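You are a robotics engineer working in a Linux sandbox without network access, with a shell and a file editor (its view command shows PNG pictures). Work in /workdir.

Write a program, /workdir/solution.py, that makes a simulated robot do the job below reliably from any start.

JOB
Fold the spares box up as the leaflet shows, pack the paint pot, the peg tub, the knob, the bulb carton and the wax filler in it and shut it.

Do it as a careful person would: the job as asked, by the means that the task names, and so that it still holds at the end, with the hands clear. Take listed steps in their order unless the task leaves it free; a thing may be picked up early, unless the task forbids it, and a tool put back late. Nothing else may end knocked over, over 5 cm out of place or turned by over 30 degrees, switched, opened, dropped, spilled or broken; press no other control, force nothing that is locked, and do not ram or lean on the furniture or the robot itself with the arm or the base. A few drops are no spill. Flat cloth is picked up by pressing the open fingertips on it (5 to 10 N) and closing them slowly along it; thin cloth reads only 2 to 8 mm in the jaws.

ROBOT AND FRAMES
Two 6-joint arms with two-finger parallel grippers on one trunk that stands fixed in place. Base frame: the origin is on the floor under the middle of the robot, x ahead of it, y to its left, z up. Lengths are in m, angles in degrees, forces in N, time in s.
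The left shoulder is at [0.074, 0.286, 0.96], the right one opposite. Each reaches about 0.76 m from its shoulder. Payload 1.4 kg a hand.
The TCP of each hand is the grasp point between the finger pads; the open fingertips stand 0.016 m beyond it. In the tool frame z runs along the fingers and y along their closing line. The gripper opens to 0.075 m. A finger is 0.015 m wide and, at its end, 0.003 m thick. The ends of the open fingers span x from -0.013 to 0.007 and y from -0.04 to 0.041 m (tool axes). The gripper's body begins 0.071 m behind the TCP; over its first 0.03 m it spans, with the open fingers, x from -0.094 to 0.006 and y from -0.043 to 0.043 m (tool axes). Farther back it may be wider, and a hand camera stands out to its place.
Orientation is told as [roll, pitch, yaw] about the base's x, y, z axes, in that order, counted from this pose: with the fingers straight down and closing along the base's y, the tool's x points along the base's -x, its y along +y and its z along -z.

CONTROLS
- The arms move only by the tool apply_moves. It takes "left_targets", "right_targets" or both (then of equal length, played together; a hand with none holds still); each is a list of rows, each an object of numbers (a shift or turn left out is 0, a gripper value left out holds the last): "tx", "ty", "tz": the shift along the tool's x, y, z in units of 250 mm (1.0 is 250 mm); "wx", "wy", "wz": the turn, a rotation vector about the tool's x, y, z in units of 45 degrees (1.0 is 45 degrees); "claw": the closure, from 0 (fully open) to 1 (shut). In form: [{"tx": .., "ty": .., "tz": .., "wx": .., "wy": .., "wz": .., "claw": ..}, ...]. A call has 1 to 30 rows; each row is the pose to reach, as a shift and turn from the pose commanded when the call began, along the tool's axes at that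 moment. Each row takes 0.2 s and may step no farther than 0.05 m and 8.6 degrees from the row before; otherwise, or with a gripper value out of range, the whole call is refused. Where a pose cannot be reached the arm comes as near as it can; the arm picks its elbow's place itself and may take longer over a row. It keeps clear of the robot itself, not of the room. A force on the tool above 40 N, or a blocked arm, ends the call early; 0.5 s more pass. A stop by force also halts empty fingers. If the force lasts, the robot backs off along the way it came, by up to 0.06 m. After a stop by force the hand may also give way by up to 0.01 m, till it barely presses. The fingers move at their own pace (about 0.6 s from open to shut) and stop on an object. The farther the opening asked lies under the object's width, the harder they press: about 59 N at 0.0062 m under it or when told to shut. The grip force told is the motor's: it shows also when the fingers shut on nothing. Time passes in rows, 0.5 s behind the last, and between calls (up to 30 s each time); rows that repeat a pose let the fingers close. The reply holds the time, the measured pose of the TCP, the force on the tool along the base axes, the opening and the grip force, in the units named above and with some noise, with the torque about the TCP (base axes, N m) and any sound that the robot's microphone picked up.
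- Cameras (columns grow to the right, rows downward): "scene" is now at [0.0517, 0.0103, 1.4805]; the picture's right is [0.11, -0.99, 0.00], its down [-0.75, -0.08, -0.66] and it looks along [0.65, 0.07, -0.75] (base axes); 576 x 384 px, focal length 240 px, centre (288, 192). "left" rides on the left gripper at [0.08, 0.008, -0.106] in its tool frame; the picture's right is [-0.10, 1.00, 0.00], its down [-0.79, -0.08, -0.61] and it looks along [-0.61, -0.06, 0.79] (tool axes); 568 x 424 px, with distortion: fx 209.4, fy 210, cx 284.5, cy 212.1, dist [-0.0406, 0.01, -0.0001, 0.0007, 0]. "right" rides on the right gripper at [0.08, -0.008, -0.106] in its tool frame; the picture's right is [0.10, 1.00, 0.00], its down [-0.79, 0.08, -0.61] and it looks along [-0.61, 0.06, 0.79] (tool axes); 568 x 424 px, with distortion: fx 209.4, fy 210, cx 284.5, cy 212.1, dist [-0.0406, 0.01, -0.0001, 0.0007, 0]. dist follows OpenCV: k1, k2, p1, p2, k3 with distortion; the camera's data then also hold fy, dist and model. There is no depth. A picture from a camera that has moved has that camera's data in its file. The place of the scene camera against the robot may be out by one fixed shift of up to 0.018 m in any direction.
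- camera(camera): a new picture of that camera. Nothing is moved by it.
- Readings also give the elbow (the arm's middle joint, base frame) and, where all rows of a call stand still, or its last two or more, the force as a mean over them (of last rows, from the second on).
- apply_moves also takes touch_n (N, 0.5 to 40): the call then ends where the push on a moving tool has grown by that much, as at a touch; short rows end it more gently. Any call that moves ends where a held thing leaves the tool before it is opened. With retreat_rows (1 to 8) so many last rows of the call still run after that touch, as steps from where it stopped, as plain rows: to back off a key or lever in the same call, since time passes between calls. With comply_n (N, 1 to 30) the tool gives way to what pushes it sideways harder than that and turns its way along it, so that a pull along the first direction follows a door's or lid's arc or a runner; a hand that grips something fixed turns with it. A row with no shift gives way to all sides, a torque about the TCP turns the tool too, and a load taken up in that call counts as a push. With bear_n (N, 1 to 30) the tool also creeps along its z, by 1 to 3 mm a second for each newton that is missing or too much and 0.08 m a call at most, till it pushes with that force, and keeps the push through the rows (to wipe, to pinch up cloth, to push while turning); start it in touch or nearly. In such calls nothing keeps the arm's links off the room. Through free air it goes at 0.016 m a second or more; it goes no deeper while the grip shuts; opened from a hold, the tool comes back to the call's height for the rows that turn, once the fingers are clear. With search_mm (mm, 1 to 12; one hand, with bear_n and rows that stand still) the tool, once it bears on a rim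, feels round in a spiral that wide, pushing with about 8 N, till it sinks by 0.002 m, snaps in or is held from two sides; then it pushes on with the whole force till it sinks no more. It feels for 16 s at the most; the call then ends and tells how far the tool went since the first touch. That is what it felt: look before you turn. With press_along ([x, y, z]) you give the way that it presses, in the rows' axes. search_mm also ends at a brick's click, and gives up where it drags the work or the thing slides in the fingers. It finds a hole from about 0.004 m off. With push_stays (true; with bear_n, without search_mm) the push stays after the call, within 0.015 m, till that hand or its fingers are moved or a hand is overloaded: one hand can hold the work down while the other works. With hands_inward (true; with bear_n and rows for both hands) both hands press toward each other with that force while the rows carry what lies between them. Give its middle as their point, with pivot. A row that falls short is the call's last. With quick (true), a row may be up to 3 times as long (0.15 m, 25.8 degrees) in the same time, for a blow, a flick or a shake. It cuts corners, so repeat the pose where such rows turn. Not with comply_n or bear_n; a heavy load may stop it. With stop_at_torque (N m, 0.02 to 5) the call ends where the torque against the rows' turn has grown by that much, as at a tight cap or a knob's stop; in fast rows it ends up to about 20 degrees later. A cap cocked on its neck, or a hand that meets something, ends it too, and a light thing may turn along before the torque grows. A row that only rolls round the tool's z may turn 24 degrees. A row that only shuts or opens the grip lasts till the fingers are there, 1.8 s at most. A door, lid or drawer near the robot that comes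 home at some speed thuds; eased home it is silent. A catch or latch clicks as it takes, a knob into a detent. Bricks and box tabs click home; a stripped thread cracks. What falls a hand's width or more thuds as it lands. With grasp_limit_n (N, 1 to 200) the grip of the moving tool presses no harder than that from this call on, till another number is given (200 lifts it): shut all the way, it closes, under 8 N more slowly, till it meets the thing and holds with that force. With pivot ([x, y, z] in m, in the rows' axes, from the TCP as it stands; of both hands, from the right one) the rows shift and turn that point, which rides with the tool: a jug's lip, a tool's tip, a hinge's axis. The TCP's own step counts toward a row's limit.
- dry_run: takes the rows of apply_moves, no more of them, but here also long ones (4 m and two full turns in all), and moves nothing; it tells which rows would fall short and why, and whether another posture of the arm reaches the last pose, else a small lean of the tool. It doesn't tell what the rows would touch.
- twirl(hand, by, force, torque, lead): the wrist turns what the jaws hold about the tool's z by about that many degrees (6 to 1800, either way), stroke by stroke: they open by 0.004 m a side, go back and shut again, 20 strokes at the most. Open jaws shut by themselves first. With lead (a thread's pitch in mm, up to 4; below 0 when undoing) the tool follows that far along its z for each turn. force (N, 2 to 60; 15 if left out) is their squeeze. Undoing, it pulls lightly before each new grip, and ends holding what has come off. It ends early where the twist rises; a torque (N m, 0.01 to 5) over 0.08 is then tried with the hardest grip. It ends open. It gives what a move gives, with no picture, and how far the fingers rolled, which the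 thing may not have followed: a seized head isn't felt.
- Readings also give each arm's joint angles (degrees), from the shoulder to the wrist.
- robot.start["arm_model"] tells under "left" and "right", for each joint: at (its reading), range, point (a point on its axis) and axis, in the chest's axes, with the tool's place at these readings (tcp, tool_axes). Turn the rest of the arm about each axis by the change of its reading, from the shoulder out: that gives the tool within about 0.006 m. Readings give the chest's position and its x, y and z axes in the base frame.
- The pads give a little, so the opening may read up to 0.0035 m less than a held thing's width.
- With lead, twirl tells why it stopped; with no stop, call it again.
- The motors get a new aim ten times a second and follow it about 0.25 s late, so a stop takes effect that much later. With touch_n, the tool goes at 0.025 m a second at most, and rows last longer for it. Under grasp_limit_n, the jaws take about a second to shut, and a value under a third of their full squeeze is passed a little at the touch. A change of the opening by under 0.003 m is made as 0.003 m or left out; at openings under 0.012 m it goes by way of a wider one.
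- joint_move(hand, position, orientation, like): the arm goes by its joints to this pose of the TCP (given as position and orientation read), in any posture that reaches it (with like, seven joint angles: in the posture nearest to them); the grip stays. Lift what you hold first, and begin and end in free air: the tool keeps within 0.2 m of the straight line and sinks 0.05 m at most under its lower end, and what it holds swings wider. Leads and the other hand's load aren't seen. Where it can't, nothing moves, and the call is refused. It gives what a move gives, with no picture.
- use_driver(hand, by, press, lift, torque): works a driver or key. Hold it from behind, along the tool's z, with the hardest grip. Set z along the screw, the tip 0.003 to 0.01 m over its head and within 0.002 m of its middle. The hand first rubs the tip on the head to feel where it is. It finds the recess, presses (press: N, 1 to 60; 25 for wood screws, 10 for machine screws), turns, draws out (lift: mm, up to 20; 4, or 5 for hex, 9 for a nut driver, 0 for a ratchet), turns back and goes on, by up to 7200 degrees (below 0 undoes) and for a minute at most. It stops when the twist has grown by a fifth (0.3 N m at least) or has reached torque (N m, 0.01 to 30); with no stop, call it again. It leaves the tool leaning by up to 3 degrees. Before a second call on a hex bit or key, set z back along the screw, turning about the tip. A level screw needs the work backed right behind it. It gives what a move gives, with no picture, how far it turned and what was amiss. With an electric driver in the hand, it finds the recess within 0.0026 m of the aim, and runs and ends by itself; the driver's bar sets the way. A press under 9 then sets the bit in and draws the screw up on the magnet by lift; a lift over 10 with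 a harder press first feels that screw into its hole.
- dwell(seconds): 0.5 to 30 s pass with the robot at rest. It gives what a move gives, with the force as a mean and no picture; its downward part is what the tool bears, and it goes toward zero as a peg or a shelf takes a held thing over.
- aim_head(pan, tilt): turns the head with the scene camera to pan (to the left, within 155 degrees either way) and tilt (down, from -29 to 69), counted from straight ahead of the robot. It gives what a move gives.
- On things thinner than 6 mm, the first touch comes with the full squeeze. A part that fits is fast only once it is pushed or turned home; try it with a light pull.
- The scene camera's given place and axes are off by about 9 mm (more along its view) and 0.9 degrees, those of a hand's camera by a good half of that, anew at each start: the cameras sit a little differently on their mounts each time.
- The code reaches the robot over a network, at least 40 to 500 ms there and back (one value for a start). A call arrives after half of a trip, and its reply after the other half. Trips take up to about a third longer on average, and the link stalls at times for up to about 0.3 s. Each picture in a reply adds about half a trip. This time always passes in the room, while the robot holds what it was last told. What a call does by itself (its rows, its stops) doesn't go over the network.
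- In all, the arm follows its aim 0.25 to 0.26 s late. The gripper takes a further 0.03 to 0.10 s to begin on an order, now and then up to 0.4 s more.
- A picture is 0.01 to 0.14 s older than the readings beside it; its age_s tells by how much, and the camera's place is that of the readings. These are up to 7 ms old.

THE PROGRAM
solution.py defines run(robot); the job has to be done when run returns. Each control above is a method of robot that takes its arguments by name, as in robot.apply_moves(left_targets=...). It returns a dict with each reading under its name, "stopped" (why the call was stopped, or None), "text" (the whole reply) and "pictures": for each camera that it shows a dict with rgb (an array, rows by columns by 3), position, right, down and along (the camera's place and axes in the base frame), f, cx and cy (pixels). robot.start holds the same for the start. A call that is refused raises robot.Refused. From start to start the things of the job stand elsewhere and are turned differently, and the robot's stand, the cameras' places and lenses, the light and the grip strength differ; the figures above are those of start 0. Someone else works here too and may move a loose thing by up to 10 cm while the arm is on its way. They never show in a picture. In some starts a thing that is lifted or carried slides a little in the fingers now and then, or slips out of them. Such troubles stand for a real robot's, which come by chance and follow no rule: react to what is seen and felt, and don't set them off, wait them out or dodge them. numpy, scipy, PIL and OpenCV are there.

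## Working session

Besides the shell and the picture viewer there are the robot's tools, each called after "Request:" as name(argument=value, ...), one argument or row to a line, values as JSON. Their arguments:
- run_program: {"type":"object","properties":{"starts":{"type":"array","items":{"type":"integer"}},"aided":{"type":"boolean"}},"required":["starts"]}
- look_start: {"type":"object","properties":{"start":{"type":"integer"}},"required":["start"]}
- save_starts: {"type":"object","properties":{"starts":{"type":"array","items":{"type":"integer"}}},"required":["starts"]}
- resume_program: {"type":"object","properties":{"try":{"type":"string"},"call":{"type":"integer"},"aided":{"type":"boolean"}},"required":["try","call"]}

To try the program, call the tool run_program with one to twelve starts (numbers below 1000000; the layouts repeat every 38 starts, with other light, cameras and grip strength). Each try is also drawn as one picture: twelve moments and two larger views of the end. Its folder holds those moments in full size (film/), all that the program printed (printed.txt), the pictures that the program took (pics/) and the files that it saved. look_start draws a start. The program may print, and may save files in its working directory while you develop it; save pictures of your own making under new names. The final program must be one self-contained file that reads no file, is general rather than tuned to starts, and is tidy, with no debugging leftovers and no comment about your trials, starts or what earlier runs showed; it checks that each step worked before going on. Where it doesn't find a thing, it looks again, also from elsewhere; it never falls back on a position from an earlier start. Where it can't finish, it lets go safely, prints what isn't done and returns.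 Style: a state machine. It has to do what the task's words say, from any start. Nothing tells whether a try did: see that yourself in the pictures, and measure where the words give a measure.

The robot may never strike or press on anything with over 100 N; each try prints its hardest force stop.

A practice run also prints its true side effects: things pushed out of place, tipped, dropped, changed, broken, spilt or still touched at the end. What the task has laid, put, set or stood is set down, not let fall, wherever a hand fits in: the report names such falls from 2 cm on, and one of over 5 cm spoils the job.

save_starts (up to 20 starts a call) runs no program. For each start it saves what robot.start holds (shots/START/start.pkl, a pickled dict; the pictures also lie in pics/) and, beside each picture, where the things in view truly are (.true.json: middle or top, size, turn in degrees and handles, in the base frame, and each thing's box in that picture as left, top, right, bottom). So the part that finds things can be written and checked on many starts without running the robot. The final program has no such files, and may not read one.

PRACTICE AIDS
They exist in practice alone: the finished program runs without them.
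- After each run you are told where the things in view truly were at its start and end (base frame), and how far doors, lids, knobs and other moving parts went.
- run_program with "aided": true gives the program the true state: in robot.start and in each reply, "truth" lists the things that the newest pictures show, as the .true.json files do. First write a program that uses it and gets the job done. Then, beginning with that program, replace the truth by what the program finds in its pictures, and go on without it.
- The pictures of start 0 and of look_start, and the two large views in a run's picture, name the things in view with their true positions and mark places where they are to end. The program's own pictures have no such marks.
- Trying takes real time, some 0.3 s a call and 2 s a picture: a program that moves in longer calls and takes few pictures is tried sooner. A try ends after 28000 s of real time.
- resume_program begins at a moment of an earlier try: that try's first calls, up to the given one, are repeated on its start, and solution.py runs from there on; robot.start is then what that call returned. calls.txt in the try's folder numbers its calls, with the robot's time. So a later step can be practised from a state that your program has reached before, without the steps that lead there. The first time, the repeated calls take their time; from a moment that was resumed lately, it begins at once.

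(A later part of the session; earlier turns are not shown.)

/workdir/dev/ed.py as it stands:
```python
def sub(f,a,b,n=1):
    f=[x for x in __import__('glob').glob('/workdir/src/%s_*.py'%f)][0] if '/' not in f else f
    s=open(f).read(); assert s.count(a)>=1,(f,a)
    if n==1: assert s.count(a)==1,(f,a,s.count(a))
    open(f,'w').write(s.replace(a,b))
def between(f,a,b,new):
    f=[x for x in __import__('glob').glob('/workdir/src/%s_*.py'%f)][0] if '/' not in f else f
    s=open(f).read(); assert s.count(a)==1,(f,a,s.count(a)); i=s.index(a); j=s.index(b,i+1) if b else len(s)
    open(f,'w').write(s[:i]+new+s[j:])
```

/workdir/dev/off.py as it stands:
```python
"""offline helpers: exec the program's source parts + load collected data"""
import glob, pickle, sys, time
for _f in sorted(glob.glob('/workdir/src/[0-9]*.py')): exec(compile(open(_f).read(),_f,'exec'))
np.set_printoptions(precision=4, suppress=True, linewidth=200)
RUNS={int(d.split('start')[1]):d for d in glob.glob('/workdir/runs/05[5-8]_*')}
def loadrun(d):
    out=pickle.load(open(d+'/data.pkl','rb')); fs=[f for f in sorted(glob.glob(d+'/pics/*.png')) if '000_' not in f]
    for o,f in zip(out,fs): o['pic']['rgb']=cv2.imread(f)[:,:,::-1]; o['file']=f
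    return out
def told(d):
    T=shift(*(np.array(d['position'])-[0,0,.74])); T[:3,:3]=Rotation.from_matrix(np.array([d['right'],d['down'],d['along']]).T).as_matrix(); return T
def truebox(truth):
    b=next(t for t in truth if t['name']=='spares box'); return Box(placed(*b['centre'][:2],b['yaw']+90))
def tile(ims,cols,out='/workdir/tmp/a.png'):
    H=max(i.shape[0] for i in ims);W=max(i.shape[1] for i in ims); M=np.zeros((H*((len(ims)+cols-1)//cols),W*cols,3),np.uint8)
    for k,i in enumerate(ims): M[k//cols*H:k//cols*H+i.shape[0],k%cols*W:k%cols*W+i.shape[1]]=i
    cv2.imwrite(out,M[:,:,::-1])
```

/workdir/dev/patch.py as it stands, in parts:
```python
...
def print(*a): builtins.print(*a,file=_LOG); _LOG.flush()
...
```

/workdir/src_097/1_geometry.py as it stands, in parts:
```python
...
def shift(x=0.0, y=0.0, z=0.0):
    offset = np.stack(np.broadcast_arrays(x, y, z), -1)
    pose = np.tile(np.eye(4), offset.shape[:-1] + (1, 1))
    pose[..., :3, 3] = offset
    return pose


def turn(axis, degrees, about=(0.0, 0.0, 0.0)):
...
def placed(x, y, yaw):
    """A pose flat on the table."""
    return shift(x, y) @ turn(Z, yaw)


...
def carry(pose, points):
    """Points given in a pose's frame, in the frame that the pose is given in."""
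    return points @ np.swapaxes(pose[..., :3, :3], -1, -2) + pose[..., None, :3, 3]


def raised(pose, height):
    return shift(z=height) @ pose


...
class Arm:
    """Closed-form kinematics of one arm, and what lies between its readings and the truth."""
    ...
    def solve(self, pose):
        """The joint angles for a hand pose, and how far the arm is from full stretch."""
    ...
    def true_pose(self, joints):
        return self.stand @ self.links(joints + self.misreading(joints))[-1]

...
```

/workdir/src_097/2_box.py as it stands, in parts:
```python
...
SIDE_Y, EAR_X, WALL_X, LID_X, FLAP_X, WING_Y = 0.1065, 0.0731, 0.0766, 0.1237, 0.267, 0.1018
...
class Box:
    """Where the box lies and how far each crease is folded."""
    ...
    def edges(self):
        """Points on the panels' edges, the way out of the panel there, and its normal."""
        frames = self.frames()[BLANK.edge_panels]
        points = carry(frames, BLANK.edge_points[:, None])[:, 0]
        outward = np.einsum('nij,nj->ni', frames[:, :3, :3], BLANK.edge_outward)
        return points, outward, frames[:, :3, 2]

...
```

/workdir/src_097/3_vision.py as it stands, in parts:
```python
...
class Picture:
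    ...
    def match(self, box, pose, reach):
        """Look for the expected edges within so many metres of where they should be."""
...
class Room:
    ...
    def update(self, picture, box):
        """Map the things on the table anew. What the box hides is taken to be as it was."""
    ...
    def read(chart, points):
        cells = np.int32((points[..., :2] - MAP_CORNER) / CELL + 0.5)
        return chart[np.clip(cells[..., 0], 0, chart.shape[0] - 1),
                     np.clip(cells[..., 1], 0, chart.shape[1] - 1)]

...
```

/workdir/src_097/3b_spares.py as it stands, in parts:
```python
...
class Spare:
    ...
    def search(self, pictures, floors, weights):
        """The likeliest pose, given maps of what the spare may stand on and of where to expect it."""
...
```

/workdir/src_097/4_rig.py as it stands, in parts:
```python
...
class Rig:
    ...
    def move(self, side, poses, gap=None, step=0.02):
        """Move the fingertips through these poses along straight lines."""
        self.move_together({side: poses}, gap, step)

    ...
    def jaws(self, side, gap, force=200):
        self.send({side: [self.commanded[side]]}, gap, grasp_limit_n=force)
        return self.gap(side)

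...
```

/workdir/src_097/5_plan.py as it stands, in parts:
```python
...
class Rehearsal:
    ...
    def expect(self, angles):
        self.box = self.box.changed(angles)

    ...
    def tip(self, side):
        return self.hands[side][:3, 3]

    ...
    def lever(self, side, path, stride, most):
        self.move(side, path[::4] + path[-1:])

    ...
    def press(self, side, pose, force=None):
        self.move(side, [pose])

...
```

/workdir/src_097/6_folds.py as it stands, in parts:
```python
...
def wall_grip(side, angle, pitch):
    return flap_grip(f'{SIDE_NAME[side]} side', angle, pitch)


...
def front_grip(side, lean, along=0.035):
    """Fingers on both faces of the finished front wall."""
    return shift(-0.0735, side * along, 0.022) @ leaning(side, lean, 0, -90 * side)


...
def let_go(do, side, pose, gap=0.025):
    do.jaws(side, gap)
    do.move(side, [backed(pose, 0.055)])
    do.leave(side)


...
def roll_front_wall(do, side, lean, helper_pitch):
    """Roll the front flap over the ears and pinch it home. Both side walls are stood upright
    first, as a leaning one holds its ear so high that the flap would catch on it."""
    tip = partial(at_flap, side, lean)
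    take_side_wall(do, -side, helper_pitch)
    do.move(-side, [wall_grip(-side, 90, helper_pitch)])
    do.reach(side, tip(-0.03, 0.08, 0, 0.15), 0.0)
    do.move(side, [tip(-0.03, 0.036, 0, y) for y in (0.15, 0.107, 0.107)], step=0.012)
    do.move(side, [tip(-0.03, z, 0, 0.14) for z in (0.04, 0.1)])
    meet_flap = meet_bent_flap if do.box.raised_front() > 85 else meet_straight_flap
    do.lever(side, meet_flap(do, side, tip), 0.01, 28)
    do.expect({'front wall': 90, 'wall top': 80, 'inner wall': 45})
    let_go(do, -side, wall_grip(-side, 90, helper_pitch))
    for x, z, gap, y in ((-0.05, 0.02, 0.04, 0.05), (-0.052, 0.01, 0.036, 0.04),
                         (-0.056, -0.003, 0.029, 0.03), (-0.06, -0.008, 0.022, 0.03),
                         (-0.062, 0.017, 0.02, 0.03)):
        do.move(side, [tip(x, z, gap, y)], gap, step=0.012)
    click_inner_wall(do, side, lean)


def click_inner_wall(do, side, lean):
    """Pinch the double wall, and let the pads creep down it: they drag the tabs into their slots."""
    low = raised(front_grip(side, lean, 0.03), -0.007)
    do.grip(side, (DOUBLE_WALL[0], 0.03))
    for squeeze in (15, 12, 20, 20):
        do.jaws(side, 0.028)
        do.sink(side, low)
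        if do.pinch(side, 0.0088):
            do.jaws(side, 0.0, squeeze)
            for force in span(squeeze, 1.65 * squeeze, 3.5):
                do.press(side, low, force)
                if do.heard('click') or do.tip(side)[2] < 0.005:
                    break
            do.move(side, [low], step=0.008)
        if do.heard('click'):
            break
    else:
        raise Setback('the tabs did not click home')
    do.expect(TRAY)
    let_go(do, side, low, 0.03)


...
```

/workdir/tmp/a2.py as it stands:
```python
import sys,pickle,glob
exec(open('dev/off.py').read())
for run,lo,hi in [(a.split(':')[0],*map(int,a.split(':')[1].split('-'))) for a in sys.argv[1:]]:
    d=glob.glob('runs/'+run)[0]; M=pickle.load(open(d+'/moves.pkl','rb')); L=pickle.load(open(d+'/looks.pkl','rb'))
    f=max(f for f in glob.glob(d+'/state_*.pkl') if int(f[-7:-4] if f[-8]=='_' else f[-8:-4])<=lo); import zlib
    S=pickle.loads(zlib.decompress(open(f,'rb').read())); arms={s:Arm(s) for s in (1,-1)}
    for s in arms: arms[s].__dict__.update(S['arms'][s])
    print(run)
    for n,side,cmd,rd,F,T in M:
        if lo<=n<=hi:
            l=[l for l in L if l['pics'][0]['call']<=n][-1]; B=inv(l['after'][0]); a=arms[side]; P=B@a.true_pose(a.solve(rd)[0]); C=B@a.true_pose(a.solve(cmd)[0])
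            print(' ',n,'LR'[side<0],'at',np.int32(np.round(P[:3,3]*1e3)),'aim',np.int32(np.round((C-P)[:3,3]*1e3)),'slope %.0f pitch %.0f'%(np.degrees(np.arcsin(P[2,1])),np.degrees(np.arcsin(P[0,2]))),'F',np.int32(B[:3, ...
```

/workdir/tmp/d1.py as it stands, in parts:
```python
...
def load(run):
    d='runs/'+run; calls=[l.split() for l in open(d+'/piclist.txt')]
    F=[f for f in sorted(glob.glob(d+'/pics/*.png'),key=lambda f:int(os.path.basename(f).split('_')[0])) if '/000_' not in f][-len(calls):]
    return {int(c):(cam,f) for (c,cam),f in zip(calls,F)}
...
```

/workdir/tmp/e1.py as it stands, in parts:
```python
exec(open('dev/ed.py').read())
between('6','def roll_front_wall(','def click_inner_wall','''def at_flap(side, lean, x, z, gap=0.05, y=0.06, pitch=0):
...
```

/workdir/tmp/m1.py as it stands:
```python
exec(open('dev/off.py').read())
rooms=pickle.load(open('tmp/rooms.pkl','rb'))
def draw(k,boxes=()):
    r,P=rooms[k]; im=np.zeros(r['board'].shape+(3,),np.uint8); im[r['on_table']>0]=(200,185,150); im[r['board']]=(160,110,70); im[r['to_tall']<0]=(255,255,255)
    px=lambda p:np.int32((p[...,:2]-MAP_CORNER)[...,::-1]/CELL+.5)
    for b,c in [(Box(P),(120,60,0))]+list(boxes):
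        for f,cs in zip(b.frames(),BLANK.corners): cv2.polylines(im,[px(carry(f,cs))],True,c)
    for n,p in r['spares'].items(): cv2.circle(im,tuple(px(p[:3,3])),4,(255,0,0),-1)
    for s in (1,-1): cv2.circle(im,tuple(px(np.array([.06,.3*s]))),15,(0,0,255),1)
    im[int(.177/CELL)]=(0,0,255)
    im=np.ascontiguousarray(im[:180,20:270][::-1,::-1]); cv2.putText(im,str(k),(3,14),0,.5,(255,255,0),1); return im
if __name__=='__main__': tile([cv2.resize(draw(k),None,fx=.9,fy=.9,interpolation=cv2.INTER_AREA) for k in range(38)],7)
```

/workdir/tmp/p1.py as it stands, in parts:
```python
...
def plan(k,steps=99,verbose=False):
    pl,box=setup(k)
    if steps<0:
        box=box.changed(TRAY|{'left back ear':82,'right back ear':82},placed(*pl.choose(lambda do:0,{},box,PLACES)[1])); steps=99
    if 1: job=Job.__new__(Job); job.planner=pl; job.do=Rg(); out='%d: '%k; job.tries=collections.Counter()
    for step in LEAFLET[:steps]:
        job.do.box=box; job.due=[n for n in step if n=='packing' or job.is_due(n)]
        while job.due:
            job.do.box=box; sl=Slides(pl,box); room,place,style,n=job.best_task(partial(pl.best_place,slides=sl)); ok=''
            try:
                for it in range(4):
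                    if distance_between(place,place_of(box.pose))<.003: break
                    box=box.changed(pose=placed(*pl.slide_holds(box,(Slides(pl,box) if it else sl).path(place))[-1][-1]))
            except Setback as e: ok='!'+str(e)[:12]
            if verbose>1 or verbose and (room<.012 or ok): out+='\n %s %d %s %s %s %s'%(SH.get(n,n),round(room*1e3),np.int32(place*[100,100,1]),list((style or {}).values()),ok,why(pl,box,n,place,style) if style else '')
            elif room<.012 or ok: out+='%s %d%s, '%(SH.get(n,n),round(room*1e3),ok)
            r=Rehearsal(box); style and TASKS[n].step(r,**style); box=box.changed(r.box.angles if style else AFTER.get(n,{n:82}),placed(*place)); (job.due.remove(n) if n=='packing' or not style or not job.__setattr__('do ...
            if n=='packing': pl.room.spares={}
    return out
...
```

View /workdir/tmp/a.png

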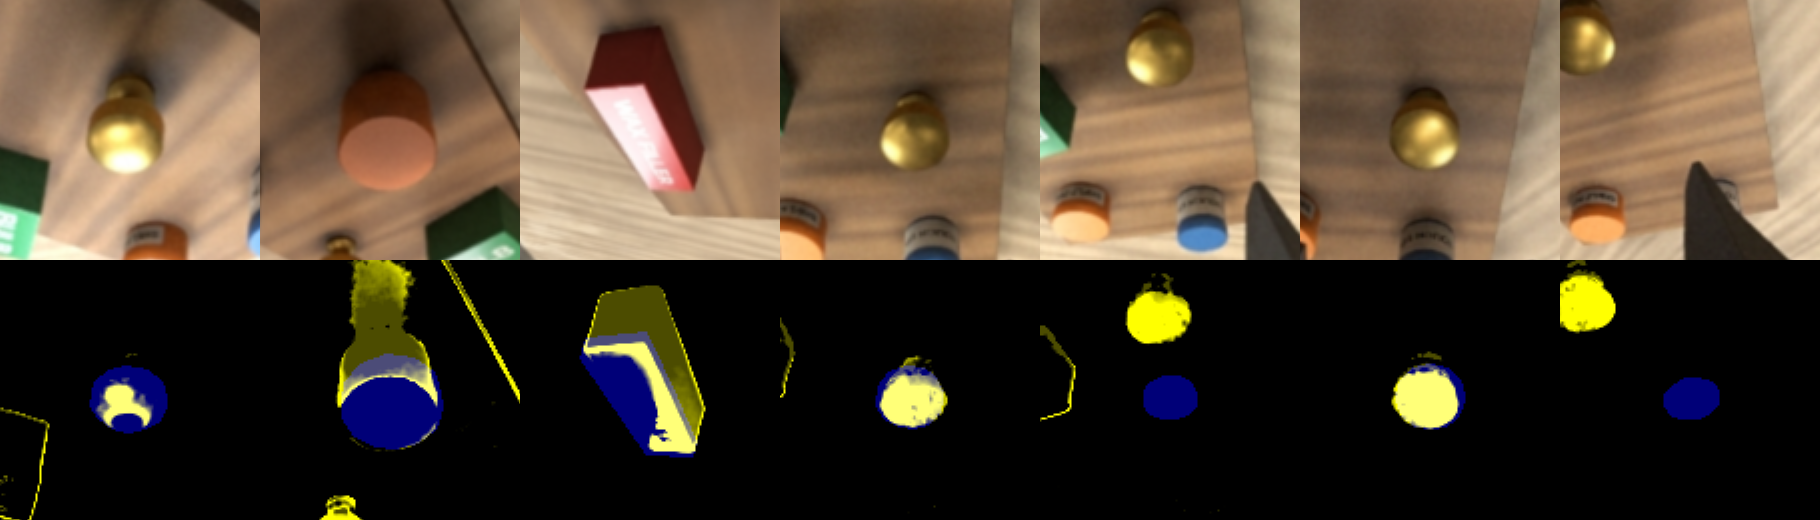

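```bash
cd /workdir && sed -n '/== left side/,/== lid flap/p' runs/097_start82/log.txt | cut -c1-140 | grep -v choose | head -40; ls runs/097_start82/film | head -20; dev/pic 097_start82 511,558,604,608,629,633,647,698 scene -c 4 -s 1.6 -k 120,40,400,250,1
```

```text
== left side #85 t=170 (0.403 -0.025 -1.2) 30 0 15 0
 inspect #137 (0.411 -0.029 -3.1) err 0 1 0.2  LS=80 
== right side #137 t=282 (0.411 -0.028 -3.0) 20 0 30 0
 look #145 (0.411 -0.027 -3.3) err -0 2 0.3  LS=78(+5) 
  #148 apply_moves stopped in row 15 (left hand): the held thing left the tool; the commanded pose is now the measured one 
Setback: a move was stopped: stopped in row 15 (left hand): the held thing left the tool; the commanded pose is now the measured one.
== recover #148 t=304
 inspect #161 (0.414 -0.022 -3.3) err -1 1 0.3  RS=8 
== right side #161 t=335 (0.414 -0.021 -3.0) 20 -0.04 30 0
 inspect #186 (0.417 -0.014 -1.0) err -1 0 0.1   
== right side #186 t=395 (0.416 -0.014 -0.9) 20 -0.04 15 0
 inspect #220 (0.418 -0.012 -0.9) err -1 1 -0.0  RS=79 
== left front ear #220 t=463 (0.417 -0.011 -0.9) 0 20
 inspect #247 (0.419 -0.009 -1.3) err -2 3 0.3  LFE=82 LS=76 
== right front ear #247 t=527 (0.417 -0.006 -1.0) 0 20
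 inspect #274 (0.420 -0.008 -1.0) err -3 2 0.1  RFE=82 
== right back ear #274 t=592 (0.417 -0.006 -0.9) 0 20
 inspect #301 (0.421 -0.008 -1.0) err -3 2 0.1  RBE=82 
 inspect #317 (0.388 -0.044 0.2) err -2 1 0.3   
== left back ear #317 t=693 (0.386 -0.042 0.5) 0 20
 inspect #344 (0.389 -0.040 0.2) err -2 1 0.3   
== front wall #344 t=758 (0.387 -0.039 0.4) -1 0.09 -15
 inspect #369 (0.321 -0.075 32.5) err -4 -3 -0.1 tilt 22 LFE=80(+10) FW=29 LBE=81(-19) WT=1(+56) BW=22(-25) RS=64(-5) RFE=81(-43) RBE=80(-17
 look #372 (0.321 -0.075 32.5) err 1 -6 0.6 tilt 22 LFE=80(+10) LS=74(+5) LBE=81(-16) WT=1(+56) BW=22(-24) 
 inspect #385 (0.347 -0.085 11.8) err -5 1 0.3   
 inspect #401 (0.457 -0.047 7.5) err -3 1 0.3  BW=19 
== inner wall #401 t=916 (0.454 -0.045 7.8) -1 10 0
 look #404 (0.457 -0.047 7.7) err -1 3 0.3   
  #436 apply_moves stopped in row 3 (right hand): the held thing left the tool; the commanded pose is now the measured one 
  #438 apply_moves stopped in row 2 (right hand): the held thing left the tool; the commanded pose is now the measured one 
  #442 apply_moves stopped in row 2 (right hand): the held thing left the tool; the commanded pose is now the measured one 
  #453 apply_moves  heard: click, click
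 inspect #464 (0.444 -0.013 5.7) err -7 2 0.7  LFE=90 LS=89 FW=90 WT=80 IW=99 RS=89 RFE=90 
 look #467 (0.444 -0.013 5.7) err -9 3 -0.6  LBE=80(-7) BW=14 
 inspect #481 (0.333 0.112 71.6) err -3 2 0.1   
== lid flap #481 t=1066 (0.330 0.114 71.7) 30 1 ('front', 0)
00_0s.png
01_533s.png
02_888s.png
03_1274s.png
04_1507s.png
05_1623s.png
06_1789s.png
07_1907s.png
08_1990s.png
09_2073s.png
10_2120s.png
11_2201s.png
```

View /workdir/tmp/a.png

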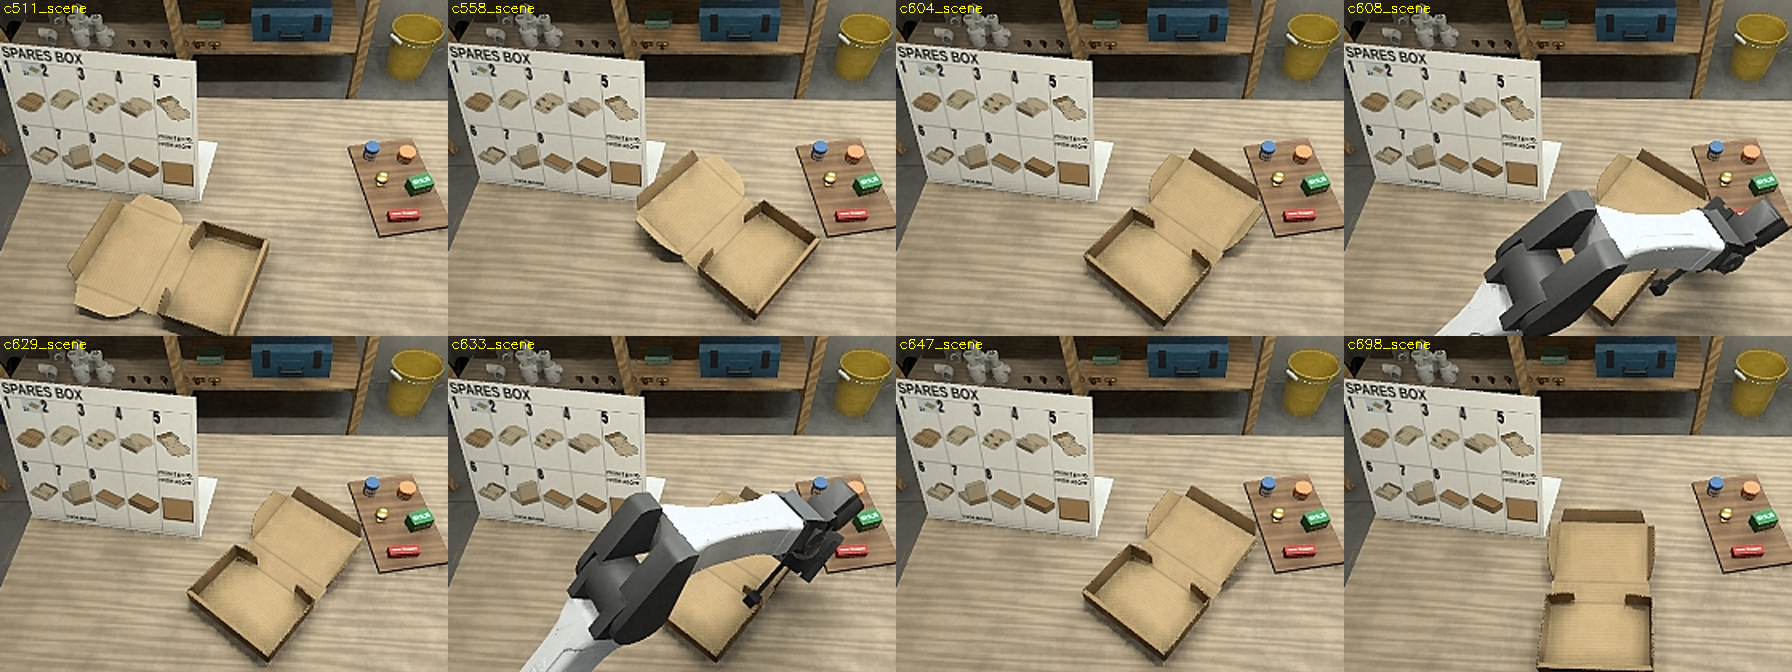

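```bash
cd /workdir && python3 tmp/a2.py 097_start77:903-931 | cut -c1-100; cat > tmp/d3.py <<'E'
exec(open('dev/off.py').read())
import zlib
for d in sorted(glob.glob('runs/'+sys.argv[1])):
    T=open(d+'/log.txt').read(); m=re.search(r'== inner wall #(\d+).*\) (.*)',T)
    if not m: continue
    lo=int(m[1]); M=pickle.load(open(d+'/moves.pkl','rb')); L=pickle.load(open(d+'/looks.pkl','rb')); S=pickle.loads(zlib.decompress(open(d+'/state_%03d.pkl'%lo,'rb').read())); side=int(m[2].split()[0]); a=Arm(side); a.__dict__.update(S['arms'][side]); h=Arm(-side); h.__dict__.update(S['arms'][-side])
    l=[l for l in L if l['pics'][0]['call']>lo][0]; B=inv(l['after'][0]); err=(inv(l['truth'][0])@l['after'][0]@shift(-.07,side*.06))[0,3]+.07 if l['truth'][0] is not None else 0; out=[]; st=0
    for n,s,cmd,rd,F,_ in M:
        if s==side and lo<n<lo+60:
            P=B@a.true_pose(a.solve(rd)[0]); x,y,z=P[:3,3]*1e3; C=(B@a.true_pose(a.solve(cmd)[0])-P)[:3,3]*1e3
            if st==0 and z>70 and -90<x<-65 and abs(y)<80: st=1
            if st==1 and z<56: out.append('(%.0f,%.0f|%.0f)'%(x+25,z,C[2]))
            if st==1 and z<29: break
    print(d[5:],m[2],'e%.0f'%(err*1e3),*out[:9])
E
python3 tmp/d3.py '097*'
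```

```text
097_start77
  903 R at [-178  -61   93] aim [-1  1  4] slope 0 pitch -0 F [1 1 0]
  904 R at [-91 -62  90] aim [10  2 -2] slope 2 pitch -2 F [-4  0  0]
  905 R at [-102  -60   86] aim [4 0 0] slope 1 pitch -1 F [0 0 1]
  906 R at [-101  -62   86] aim [10  2  0] slope 2 pitch -2 F [-3  0  0]
  907 R at [-95 -62  85] aim [14  3  2] slope 1 pitch -1 F [-3  0  0]
  908 R at [-93 -63  85] aim [20  3  0] slope 2 pitch -1 F [-5 -1  1]
  909 R at [-88 -63  84] aim [24  4  1] slope 1 pitch -1 F [-2 -1  3]
  910 R at [-82 -64  83] aim [27  3 -1] slope 1 pitch -1 F [-6 -1  1]
  911 R at [-77 -64  82] aim [31  3 -1] slope 1 pitch -1 F [-1  1  3]
  912 R at [-72 -65  79] aim [32  2 -2] slope 0 pitch -1 F [-9 -2  3]
  913 R at [-66 -64  75] aim [29  1 -6] slope 0 pitch -1 F [-5  0  3]
  914 R at [-62 -64  70] aim [ 21  -2 -13] slope 0 pitch -1 F [-3  0  4]
  915 R at [-59 -64  63] aim [ 13  -4 -15] slope 0 pitch -1 F [-6 -2  5]
  916 R at [-58 -63  56] aim [  0  -7 -23] slope 0 pitch -1 F [0 0 6]
  917 R at [-58 -63  46] aim [-12  -9 -24] slope 0 pitch -1 F [0 1 6]
  918 R at [-62 -61  39] aim [-25 -13 -26] slope 0 pitch -1 F [1 1 8]
  919 R at [-65 -62  34] aim [-37 -13 -29] slope 0 pitch -1 F [-2  0  8]
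  920 R at [-66 -61  33] aim [-43 -15 -30] slope 0 pitch -1 F [2 0 8]
  921 R at [-68 -61  32] aim [-48 -17 -32] slope 1 pitch -1 F [4 1 8]
  922 R at [-73 -61  28] aim [-52 -19 -30] slope 2 pitch -2 F [1 0 7]
  923 L at [  2 106  23] aim [-2  1 -2] slope -0 pitch 0 F [0 1 0]
  924 L at [  0 106  70] aim [2 1 6] slope 0 pitch -1 F [-1  0 -1]
  925 L at [-14 353 314] aim [-1  0  1] slope 0 pitch 33 F [0 0 1]
  926 R at [-68 -55  17] aim [3 4 3] slope 1 pitch -2 F [-1 -1  0]
  927 R at [-68 -45  12] aim [ 3  4 -2] slope 1 pitch -1 F [-2 -1  1]
  928 R at [-67 -37   5] aim [ 1  6 -8] slope 1 pitch -1 F [ 0 -1  4]
  929 R at [-67 -37   5] aim [  1   6 -13] slope 1 pitch -1 F [0 0 5]
  930 R at [-69 -36  10] aim [2 5 7] slope 1 pitch -1 F [-2  0 -1]
  931 R at [-70 -36  10] aim [3 4 7] slope 1 pitch -1 F [ 1  1 -2]
097_start109 -1 20 0 e1 (-33,50|-26) (-36,39|-27) (-40,36|-32) (-43,33|-34) (-45,31|-33) (-50,29|-34) (-40,26|-6)
097_start110 -1 10 0 e-2 (-33,51|-24) (-32,44|-24) (-37,36|-23) (-43,29|-24) (-46,29|-23)
097_start76 -1 10 0 e-2 (-32,54|-16) (-34,45|-17) (-36,38|-19) (-41,32|-20) (-44,29|-19)
097_start77 -1 20 0 e-2 (-33,56|-23) (-33,46|-24) (-37,39|-26) (-40,34|-29) (-41,33|-30) (-43,32|-32) (-48,28|-30)
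097_start80 -1 10 0 e-1 (-33,48|-17) (-35,38|-17) (-39,32|-20) (-41,31|-21) (-43,31|-22) (-46,28|-22)
097_start82 -1 10 0 e-1 (-33,55|-16) (-33,47|-18) (-34,45|-24) (-35,44|-26) (-36,43|-28) (-37,41|-30) (-38,40|-31) (-41,36|-30) (-67,21|-18)
097_start84 -1 10 0 e-1 (-27,54|-18) (-27,47|-21) (-31,37|-20) (-37,32|-22) (-40,30|-21) (-46,28|-22)
097_start85 -1 20 0 e-3 (-33,47|-25) (-37,39|-29) (-41,35|-32) (-43,33|-32) (-45,32|-33) (-38,27|-7)
097_start86 -1 20 0 e-1 (-31,53|-27) (-32,43|-28) (-36,36|-30) (-39,33|-32) (-43,30|-32) (-46,30|-34) (-37,31|-11) (-34,29|-20) (-31,28|-31)
097_start87 -1 10 0 e-1 (-33,55|-20) (-33,46|-23) (-36,38|-24) (-42,32|-25) (-44,31|-25) (-33,30|-10) (-32,28|-18)
097_start89 -1 10 0 e-2 (-29,51|-15) (-31,42|-17) (-34,38|-21) (-36,35|-24) (-40,31|-23) (-44,29|-21)
```

```bash
cd /workdir && python3 - <<'E'
exec(open('dev/ed.py').read())
between('6','''    do.lever(side, meet_flap(do, side, tip), 0.01, 28)''','''def click_inner_wall''','''    do.lever(side, meet_flap(do, side, tip), 0.01, 28)
    do.expect({'front wall': 90, 'wall top': 80, 'inner wall': 45})
    for gap in (0.03, 0.021):  # with the outer finger on the wall, the inner one cannot slip off
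        do.jaws(side, gap)
        do.press(side, tip(gap - 0.078, 0.022, gap), 8)
    do.move(side, [tip(-0.058, 0.018, 0.021)], step=0.008)
    let_go(do, -side, wall_grip(-side, 90, helper_pitch))
    click_inner_wall(do, side, lean)


''')
sub('6','low = raised(front_grip(side, lean, 0.03), -0.007)','low = raised(front_grip(side, lean, 0.055), -0.007)')
E
sed -n '/^def roll_front_wall/,/^def fold_lid_flap/p' src/6_folds.py | head -30; grep -v "choose" runs/097_start106/log.txt | cut -c1-150 | head -48
```

```text
def roll_front_wall(do, side, lean, helper_pitch):
    """Roll the front flap over the ears and pinch it home. Both side walls are stood upright
    first, as a leaning one holds its ear so high that the flap would catch on it."""
    tip = partial(at_flap, side, lean)
    take_side_wall(do, -side, helper_pitch)
    do.move(-side, [wall_grip(-side, 90, helper_pitch)])
    do.reach(side, tip(-0.03, 0.08, 0, 0.15), 0.0)
    do.move(side, [tip(-0.03, 0.036, 0, y) for y in (0.15, 0.107, 0.107)], step=0.012)
    do.move(side, [tip(-0.03, z, 0, 0.14) for z in (0.04, 0.1)])
    meet_flap = meet_bent_flap if do.box.raised_front() > 85 else meet_straight_flap
    do.lever(side, meet_flap(do, side, tip), 0.01, 28)
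    do.expect({'front wall': 90, 'wall top': 80, 'inner wall': 45})
    for gap in (0.03, 0.021):  # with the outer finger on the wall, the inner one cannot slip off
        do.jaws(side, gap)
        do.press(side, tip(gap - 0.078, 0.022, gap), 8)
    do.move(side, [tip(-0.058, 0.018, 0.021)], step=0.008)
    let_go(do, -side, wall_grip(-side, 90, helper_pitch))
    click_inner_wall(do, side, lean)


def click_inner_wall(do, side, lean):
    """Pinch the double wall, and let the pads creep down it: they drag the tabs into their slots."""
    low = raised(front_grip(side, lean, 0.055), -0.007)
    do.grip(side, (DOUBLE_WALL[0], 0.03))
    for squeeze in (15, 12, 20, 20):
        do.jaws(side, 0.028)
        do.sink(side, low)
        if do.pinch(side, 0.0088):
            do.jaws(side, 0.0, squeeze)
            for force in span(squeeze, 1.65 * squeeze, 3.5):
== survey #0 t=0
gauge (0.013 0.011 0.2)
== calibrate #4 t=9
 inspect #47 (0.353 0.230 8.2) err 0 1 -0.2   
 inspect #85 (0.364 0.229 30.1) err -1 -0 -0.2   
 inspect #124 (0.368 0.234 25.8) err -1 -0 -0.0   
 inspect #162 (0.366 0.231 27.3) err -1 0 -0.2   
 inspect #200 (0.365 0.231 27.3) err -1 0 -0.3   
 inspect #238 (0.366 0.230 28.2) err -1 -1 -0.3   
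 inspect #276 (0.363 0.230 27.2) err -1 -0 -0.1   
 inspect #314 (0.367 0.232 27.9) err -2 0 -0.5   
 inspect #352 (0.366 0.232 27.7) err -1 -0 -0.1   
 inspect #390 (0.364 0.233 28.5) err -1 -1 -0.2   
 inspect #428 (0.369 0.233 28.8) err -1 -1 -0.1   
 inspect #466 (0.369 0.233 28.8) err -1 0 -0.0   
 inspect #504 (0.366 0.229 27.9) err -1 -0 -0.2   
 inspect #542 (0.366 0.230 28.3) err -1 -1 -0.4   
 inspect #580 (0.367 0.230 28.4) err -2 -0 0.0   
 inspect #618 (0.367 0.231 28.3) err -1 0 -0.2   
 inspect #656 (0.367 0.231 28.3) err -1 0 -0.3   
 inspect #694 (0.367 0.231 28.3) err -2 -0 -0.3   
 inspect #732 (0.367 0.231 28.1) err -1 1 -0.2   
== right side #732 t=1453 (0.365 0.232 27.9) 38 -0.04 15 0.035
Setback: the left hand has slipped off the card.
== recover #746 t=1505
 inspect #758 (0.369 0.231 27.4) err -2 0 -0.1   
== right side #758 t=1534 (0.367 0.232 27.3) 38 -0.04 0 0
Setback: the left hand has slipped off the card.
== recover #772 t=1587
 inspect #784 (0.369 0.231 27.4) err -2 0 -0.0  LS=20(-4) 
== right side #784 t=1616 (0.367 0.231 27.4) 38 -0.04 0 0.035
Setback: the left hand has slipped off the card.
== recover #798 t=1666
 inspect #810 (0.369 0.232 27.6) err -2 0 -0.3  LS=30(-4) 
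== right side #810 t=1695 (0.367 0.232 27.3) 38 -0.04 15 0
Setback: the left hand has slipped off the card.
== recover #822 t=1739
 inspect #835 (0.370 0.231 27.9) err -2 -0 -0.4   
== right side #835 t=1770 (0.367 0.231 27.5) 38 -0.04 15 0.035
Setback: the left hand has slipped off the card.
== recover #848 t=1816
 inspect #861 (0.373 0.223 28.2) err -2 0 -0.2   
== right side #861 t=1847 (0.370 0.224 28.0) 38 0 15 0.035
Setback: the left hand has slipped off the card.
== recover #873 t=1889
 inspect #886 (0.372 0.223 28.6) err -1 1 -0.2   
== right side #886 t=1920 (0.370 0.224 28.4) 38 0 0 0
Setback: the left hand has slipped off the card.
```

```bash
cd /workdir && cat tmp/m2.py | head -20; dev/pic 097_start106 47,732,738,742,784,810 -c 3 -s 1.0; grep choose runs/097_start106/log.txt | sed -n '1,4p;36,44p'; python3 tmp/a2.py 097_start106:733-746 097_start106:759-772 | cut -c1-100 | grep " L "
```

```text
exec(open('tmp/m1.py').read().split("if __name__")[0])
tile([cv2.resize(draw(k),None,fx=2,fy=2,interpolation=cv2.INTER_NEAREST) for k in map(int,sys.argv[1:])],3)
  choose 1 room -16 (0.377 0.099 8) 20 0 15 0
  choose -1 room 6 (0.363 0.233 26) 38 -0.04 15 0.035
  choose 1 room -16 (0.429 0.142 30) 20 0 15 0
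  choose -1 room 6 (0.363 0.233 26) 38 -0.04 15 0.035
  choose -1 room 6 (0.363 0.233 26) 38 -0.04 15 0.035
  choose 1 room -16 (0.424 0.142 28) 20 0 15 0
  choose -1 room 6 (0.363 0.233 26) 38 -0.04 15 0.035
  choose 1 room -16 (0.424 0.142 28) 20 0 15 0
  choose -1 room 6 (0.368 0.218 22) 38 -0.04 0 0
  choose 1 room -17 (0.424 0.161 28) 20 0 15 0
  choose -1 room 6 (0.363 0.233 26) 38 -0.04 0 0.035
  choose 1 room -16 (0.424 0.161 28) 20 0 15 0
  choose -1 room 6 (0.363 0.223 44) 38 0.04 15 0.035
  734 L at [ 47 129  67] aim [-3  1 -3] slope -6 pitch 17 F [0 0 1]
  740 L at [ 47 130  18] aim [-3  1 -3] slope -6 pitch 16 F [0 0 1]
  741 L at [ 39 132   4] aim [-2  0 -3] slope -5 pitch 15 F [-1  0  6]
  742 L at [ 38 123   3] aim [  1 -17   0] slope -4 pitch 15 F [0 2 2]
  743 L at [ 37 120   3] aim [  4 -27   2] slope -5 pitch 15 F [0 5 4]
  744 L at [ 37 116   4] aim [  5 -36   4] slope -6 pitch 15 F [0 6 7]
  745 L at [ 40 108  52] aim [ 14 -42  13] slope -3 pitch 19 F [0 7 0]
  746 L at [ 48 -19 184] aim [-1 -2  2] slope 1 pitch 33 F [-1  2  0]
  760 L at [ 12 129  64] aim [-2  2  0] slope -6 pitch 2 F [0 0 0]
  766 L at [  9 131  17] aim [ 0  0 -1] slope -6 pitch 2 F [0 0 0]
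  767 L at [  8 132   3] aim [ 0  0 -1] slope -6 pitch 1 F [0 0 0]
  768 L at [ 10 118   4] aim [  0 -10   0] slope -7 pitch 1 F [0 2 1]
  769 L at [  9 116   4] aim [  3 -21   2] slope -7 pitch 1 F [-2  6  2]
  770 L at [  9 116   3] aim [  5 -33   5] slope -7 pitch 1 F [0 6 3]
  771 L at [  9 109  53] aim [ 11 -39  11] slope -2 pitch 6 F [ 0  7 -2]
  772 L at [ 16 -22 188] aim [0 0 0] slope 2 pitch 21 F [-1  4 -1]
```

View /workdir/tmp/a.png

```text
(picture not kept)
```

```bash
cd /workdir; grep -n "BEAM" src/*.py | cut -c1-170; cat > tmp/d4.py <<'E'
exec(open('dev/off.py').read())
for d in sorted(glob.glob('runs/0[89][379]_*')):
    L=open(d+'/log.txt').read().split('\n'); out=[]
    for i,l in enumerate(L):
        m=re.match(r'== (left|right) side #\d+ t=\d+ \((.*?)\) (.*)',l)
        if not m: continue
        if any(re.search(r' [LR]S=[5-9]\d',x) for x in L[:i]): break
        side=1 if m[1]=='left' else -1; P=placed(*map(float,m[2].split())); pts=Box(np.eye(4)).edges()[0]; worst=[]
        for a in (0,10,20,30,40,50):
            q=carry(P@turn(X,-side*a,(0,side*SIDE_Y,0)),pts); q=q[q[:,2]<.14]; worst.append(q[:,0].min())
        nxt=next((x for x in L[i+1:] if x.startswith(('==','Setback'))),'')
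        out.append('%s %s %s %s'%(m[1][0],m[3].replace(' ',','),np.int32(np.array(worst)[[0,2,4]]*1e3),'FAIL' if nxt.startswith('Setback') else 'ok'))
    print(d[5:],' | '.join(out[:3]))
E
python3 tmp/d4.py; dev/pic 097_start106 737-744 left -c 2 -s 1.0
```

```text
src/1_geometry.py:121:BEAM_FRONT, BEAM_TOP, FOOT_TOP = 0.177, 0.875 - TABLE_GUESS, 0.99 - TABLE_GUESS
src/1_geometry.py:122:BEAM_FACE = BEAM_FRONT - 0.015  # the hands are kept farther from the beam than the card need be
src/1_geometry.py:266:    beam = np.hypot(np.maximum(x - BEAM_FRONT, 0), np.maximum(z - BEAM_TOP, 0))
src/3_vision.py:87:        over_beam = points + (eye - points) * np.clip(BEAM_TOP / eye[2], 0, 1)
src/3_vision.py:89:                   & (np.minimum(points[:, 0], over_beam[:, 0]) > BEAM_FRONT + 0.025)
src/5_plan.py:167:        return np.minimum(on_table, 1.5 * np.minimum(beside, points[..., 0].min(-1) - BEAM_FACE))
src/8_packer.py:33:        weights = (likely & (away < within) & (MAP_POINTS[..., 0] > BEAM_FRONT)) / (1 + (away / 0.15) ** 2)
083_start12 l -5,0.04,30,0.035 [176 175 175] FAIL | r 38,0,0,0.035 [158 163 177] FAIL | l 20,0,40,0 [236 235 235] FAIL
083_start19 r 38,0,15,0.035 [147 152 164] FAIL | r 38,0,0,0 [147 152 164] ok
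083_start20 r 38,-0.04,0,0.035 [155 161 179] ok
083_start30 r 38,-0.04,15,0.035 [166 170 183] FAIL | r 38,-0.04,0,0 [166 170 183] FAIL | r 38,-0.04,0,0.035 [165 169 182] FAIL
083_start31 l 20,0,15,0 [197 198 199] ok
083_start36 r 30,0,0,0.035 [179 191 219] ok
087_start12 
089_start40 l 20,0,40,0.035 [231 231 231] ok
089_start41 l 20,0,40,-0.045 [233 233 232] FAIL | l 30,0,40,-0.045 [233 232 232] FAIL | l 20,0.04,40,-0.045 [234 233 233] ok
089_start43 r 38,-0.04,30,0.035 [222 229 248] ok
089_start45 r 20,0.04,15,0.035 [179 180 183] ok
089_start50 r 38,0,0,0.035 [131 138 159] FAIL | r 38,0,15,0.035 [136 143 164] FAIL | r 30,-0.04,15,0.035 [153 161 183] ok
089_start53 l 30,0,15,0 [228 228 228] ok
089_start61 l 20,0,30,0 [266 266 266] ok
089_start62 l 20,0,30,-0.045 [259 259 259] ok
089_start64 r 30,-0.04,15,0 [206 212 229] ok
089_start68 r 38,-0.04,15,0.035 [142 148 163] FAIL | r 38,-0.04,0,0 [144 150 165] FAIL | r 38,-0.04,0,0.035 [143 149 164] FAIL
089_start71 r 38,0,15,0.035 [139 147 169] FAIL | r 38,0,0,0 [142 149 171] FAIL | r 38,0,15,0.035 [141 149 171] FAIL
089_start74 l 20,0.04,30,-0.045 [257 256 255] ok
093_start43 
097_start106 r 38,-0.04,15,0.035 [163 169 185] FAIL | r 38,-0.04,0,0 [165 171 187] FAIL | r 38,-0.04,0,0.035 [165 171 187] FAIL
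097_start109 r 30,-0.04,15,0.035 [177 184 204] ok
097_start110 l 20,0,30,-0.045 [254 253 252] ok
097_start76 l 20,0,15,0 [224 224 224] ok
097_start77 r 30,-0.04,15,0 [183 188 202] ok
097_start80 r 20,0,15,0.035 [186 189 197] ok
097_start82 l 30,0,15,0 [224 224 225] ok
097_start84 l 20,0,30,0 [239 239 238] ok
097_start85 l 20,0.04,40,0 [231 230 229] ok
097_start86 l 20,0.04,30,-0.045 [237 236 235] ok
097_start87 l 20,0,40,0 [228 227 227] ok
097_start89 l 20,0,15,0 [212 212 211] okusage: mont.py [-h] [-o O] [-c C] [-s S] [-k K] files [files ...]
mont.py: error: the following arguments are required: files
```

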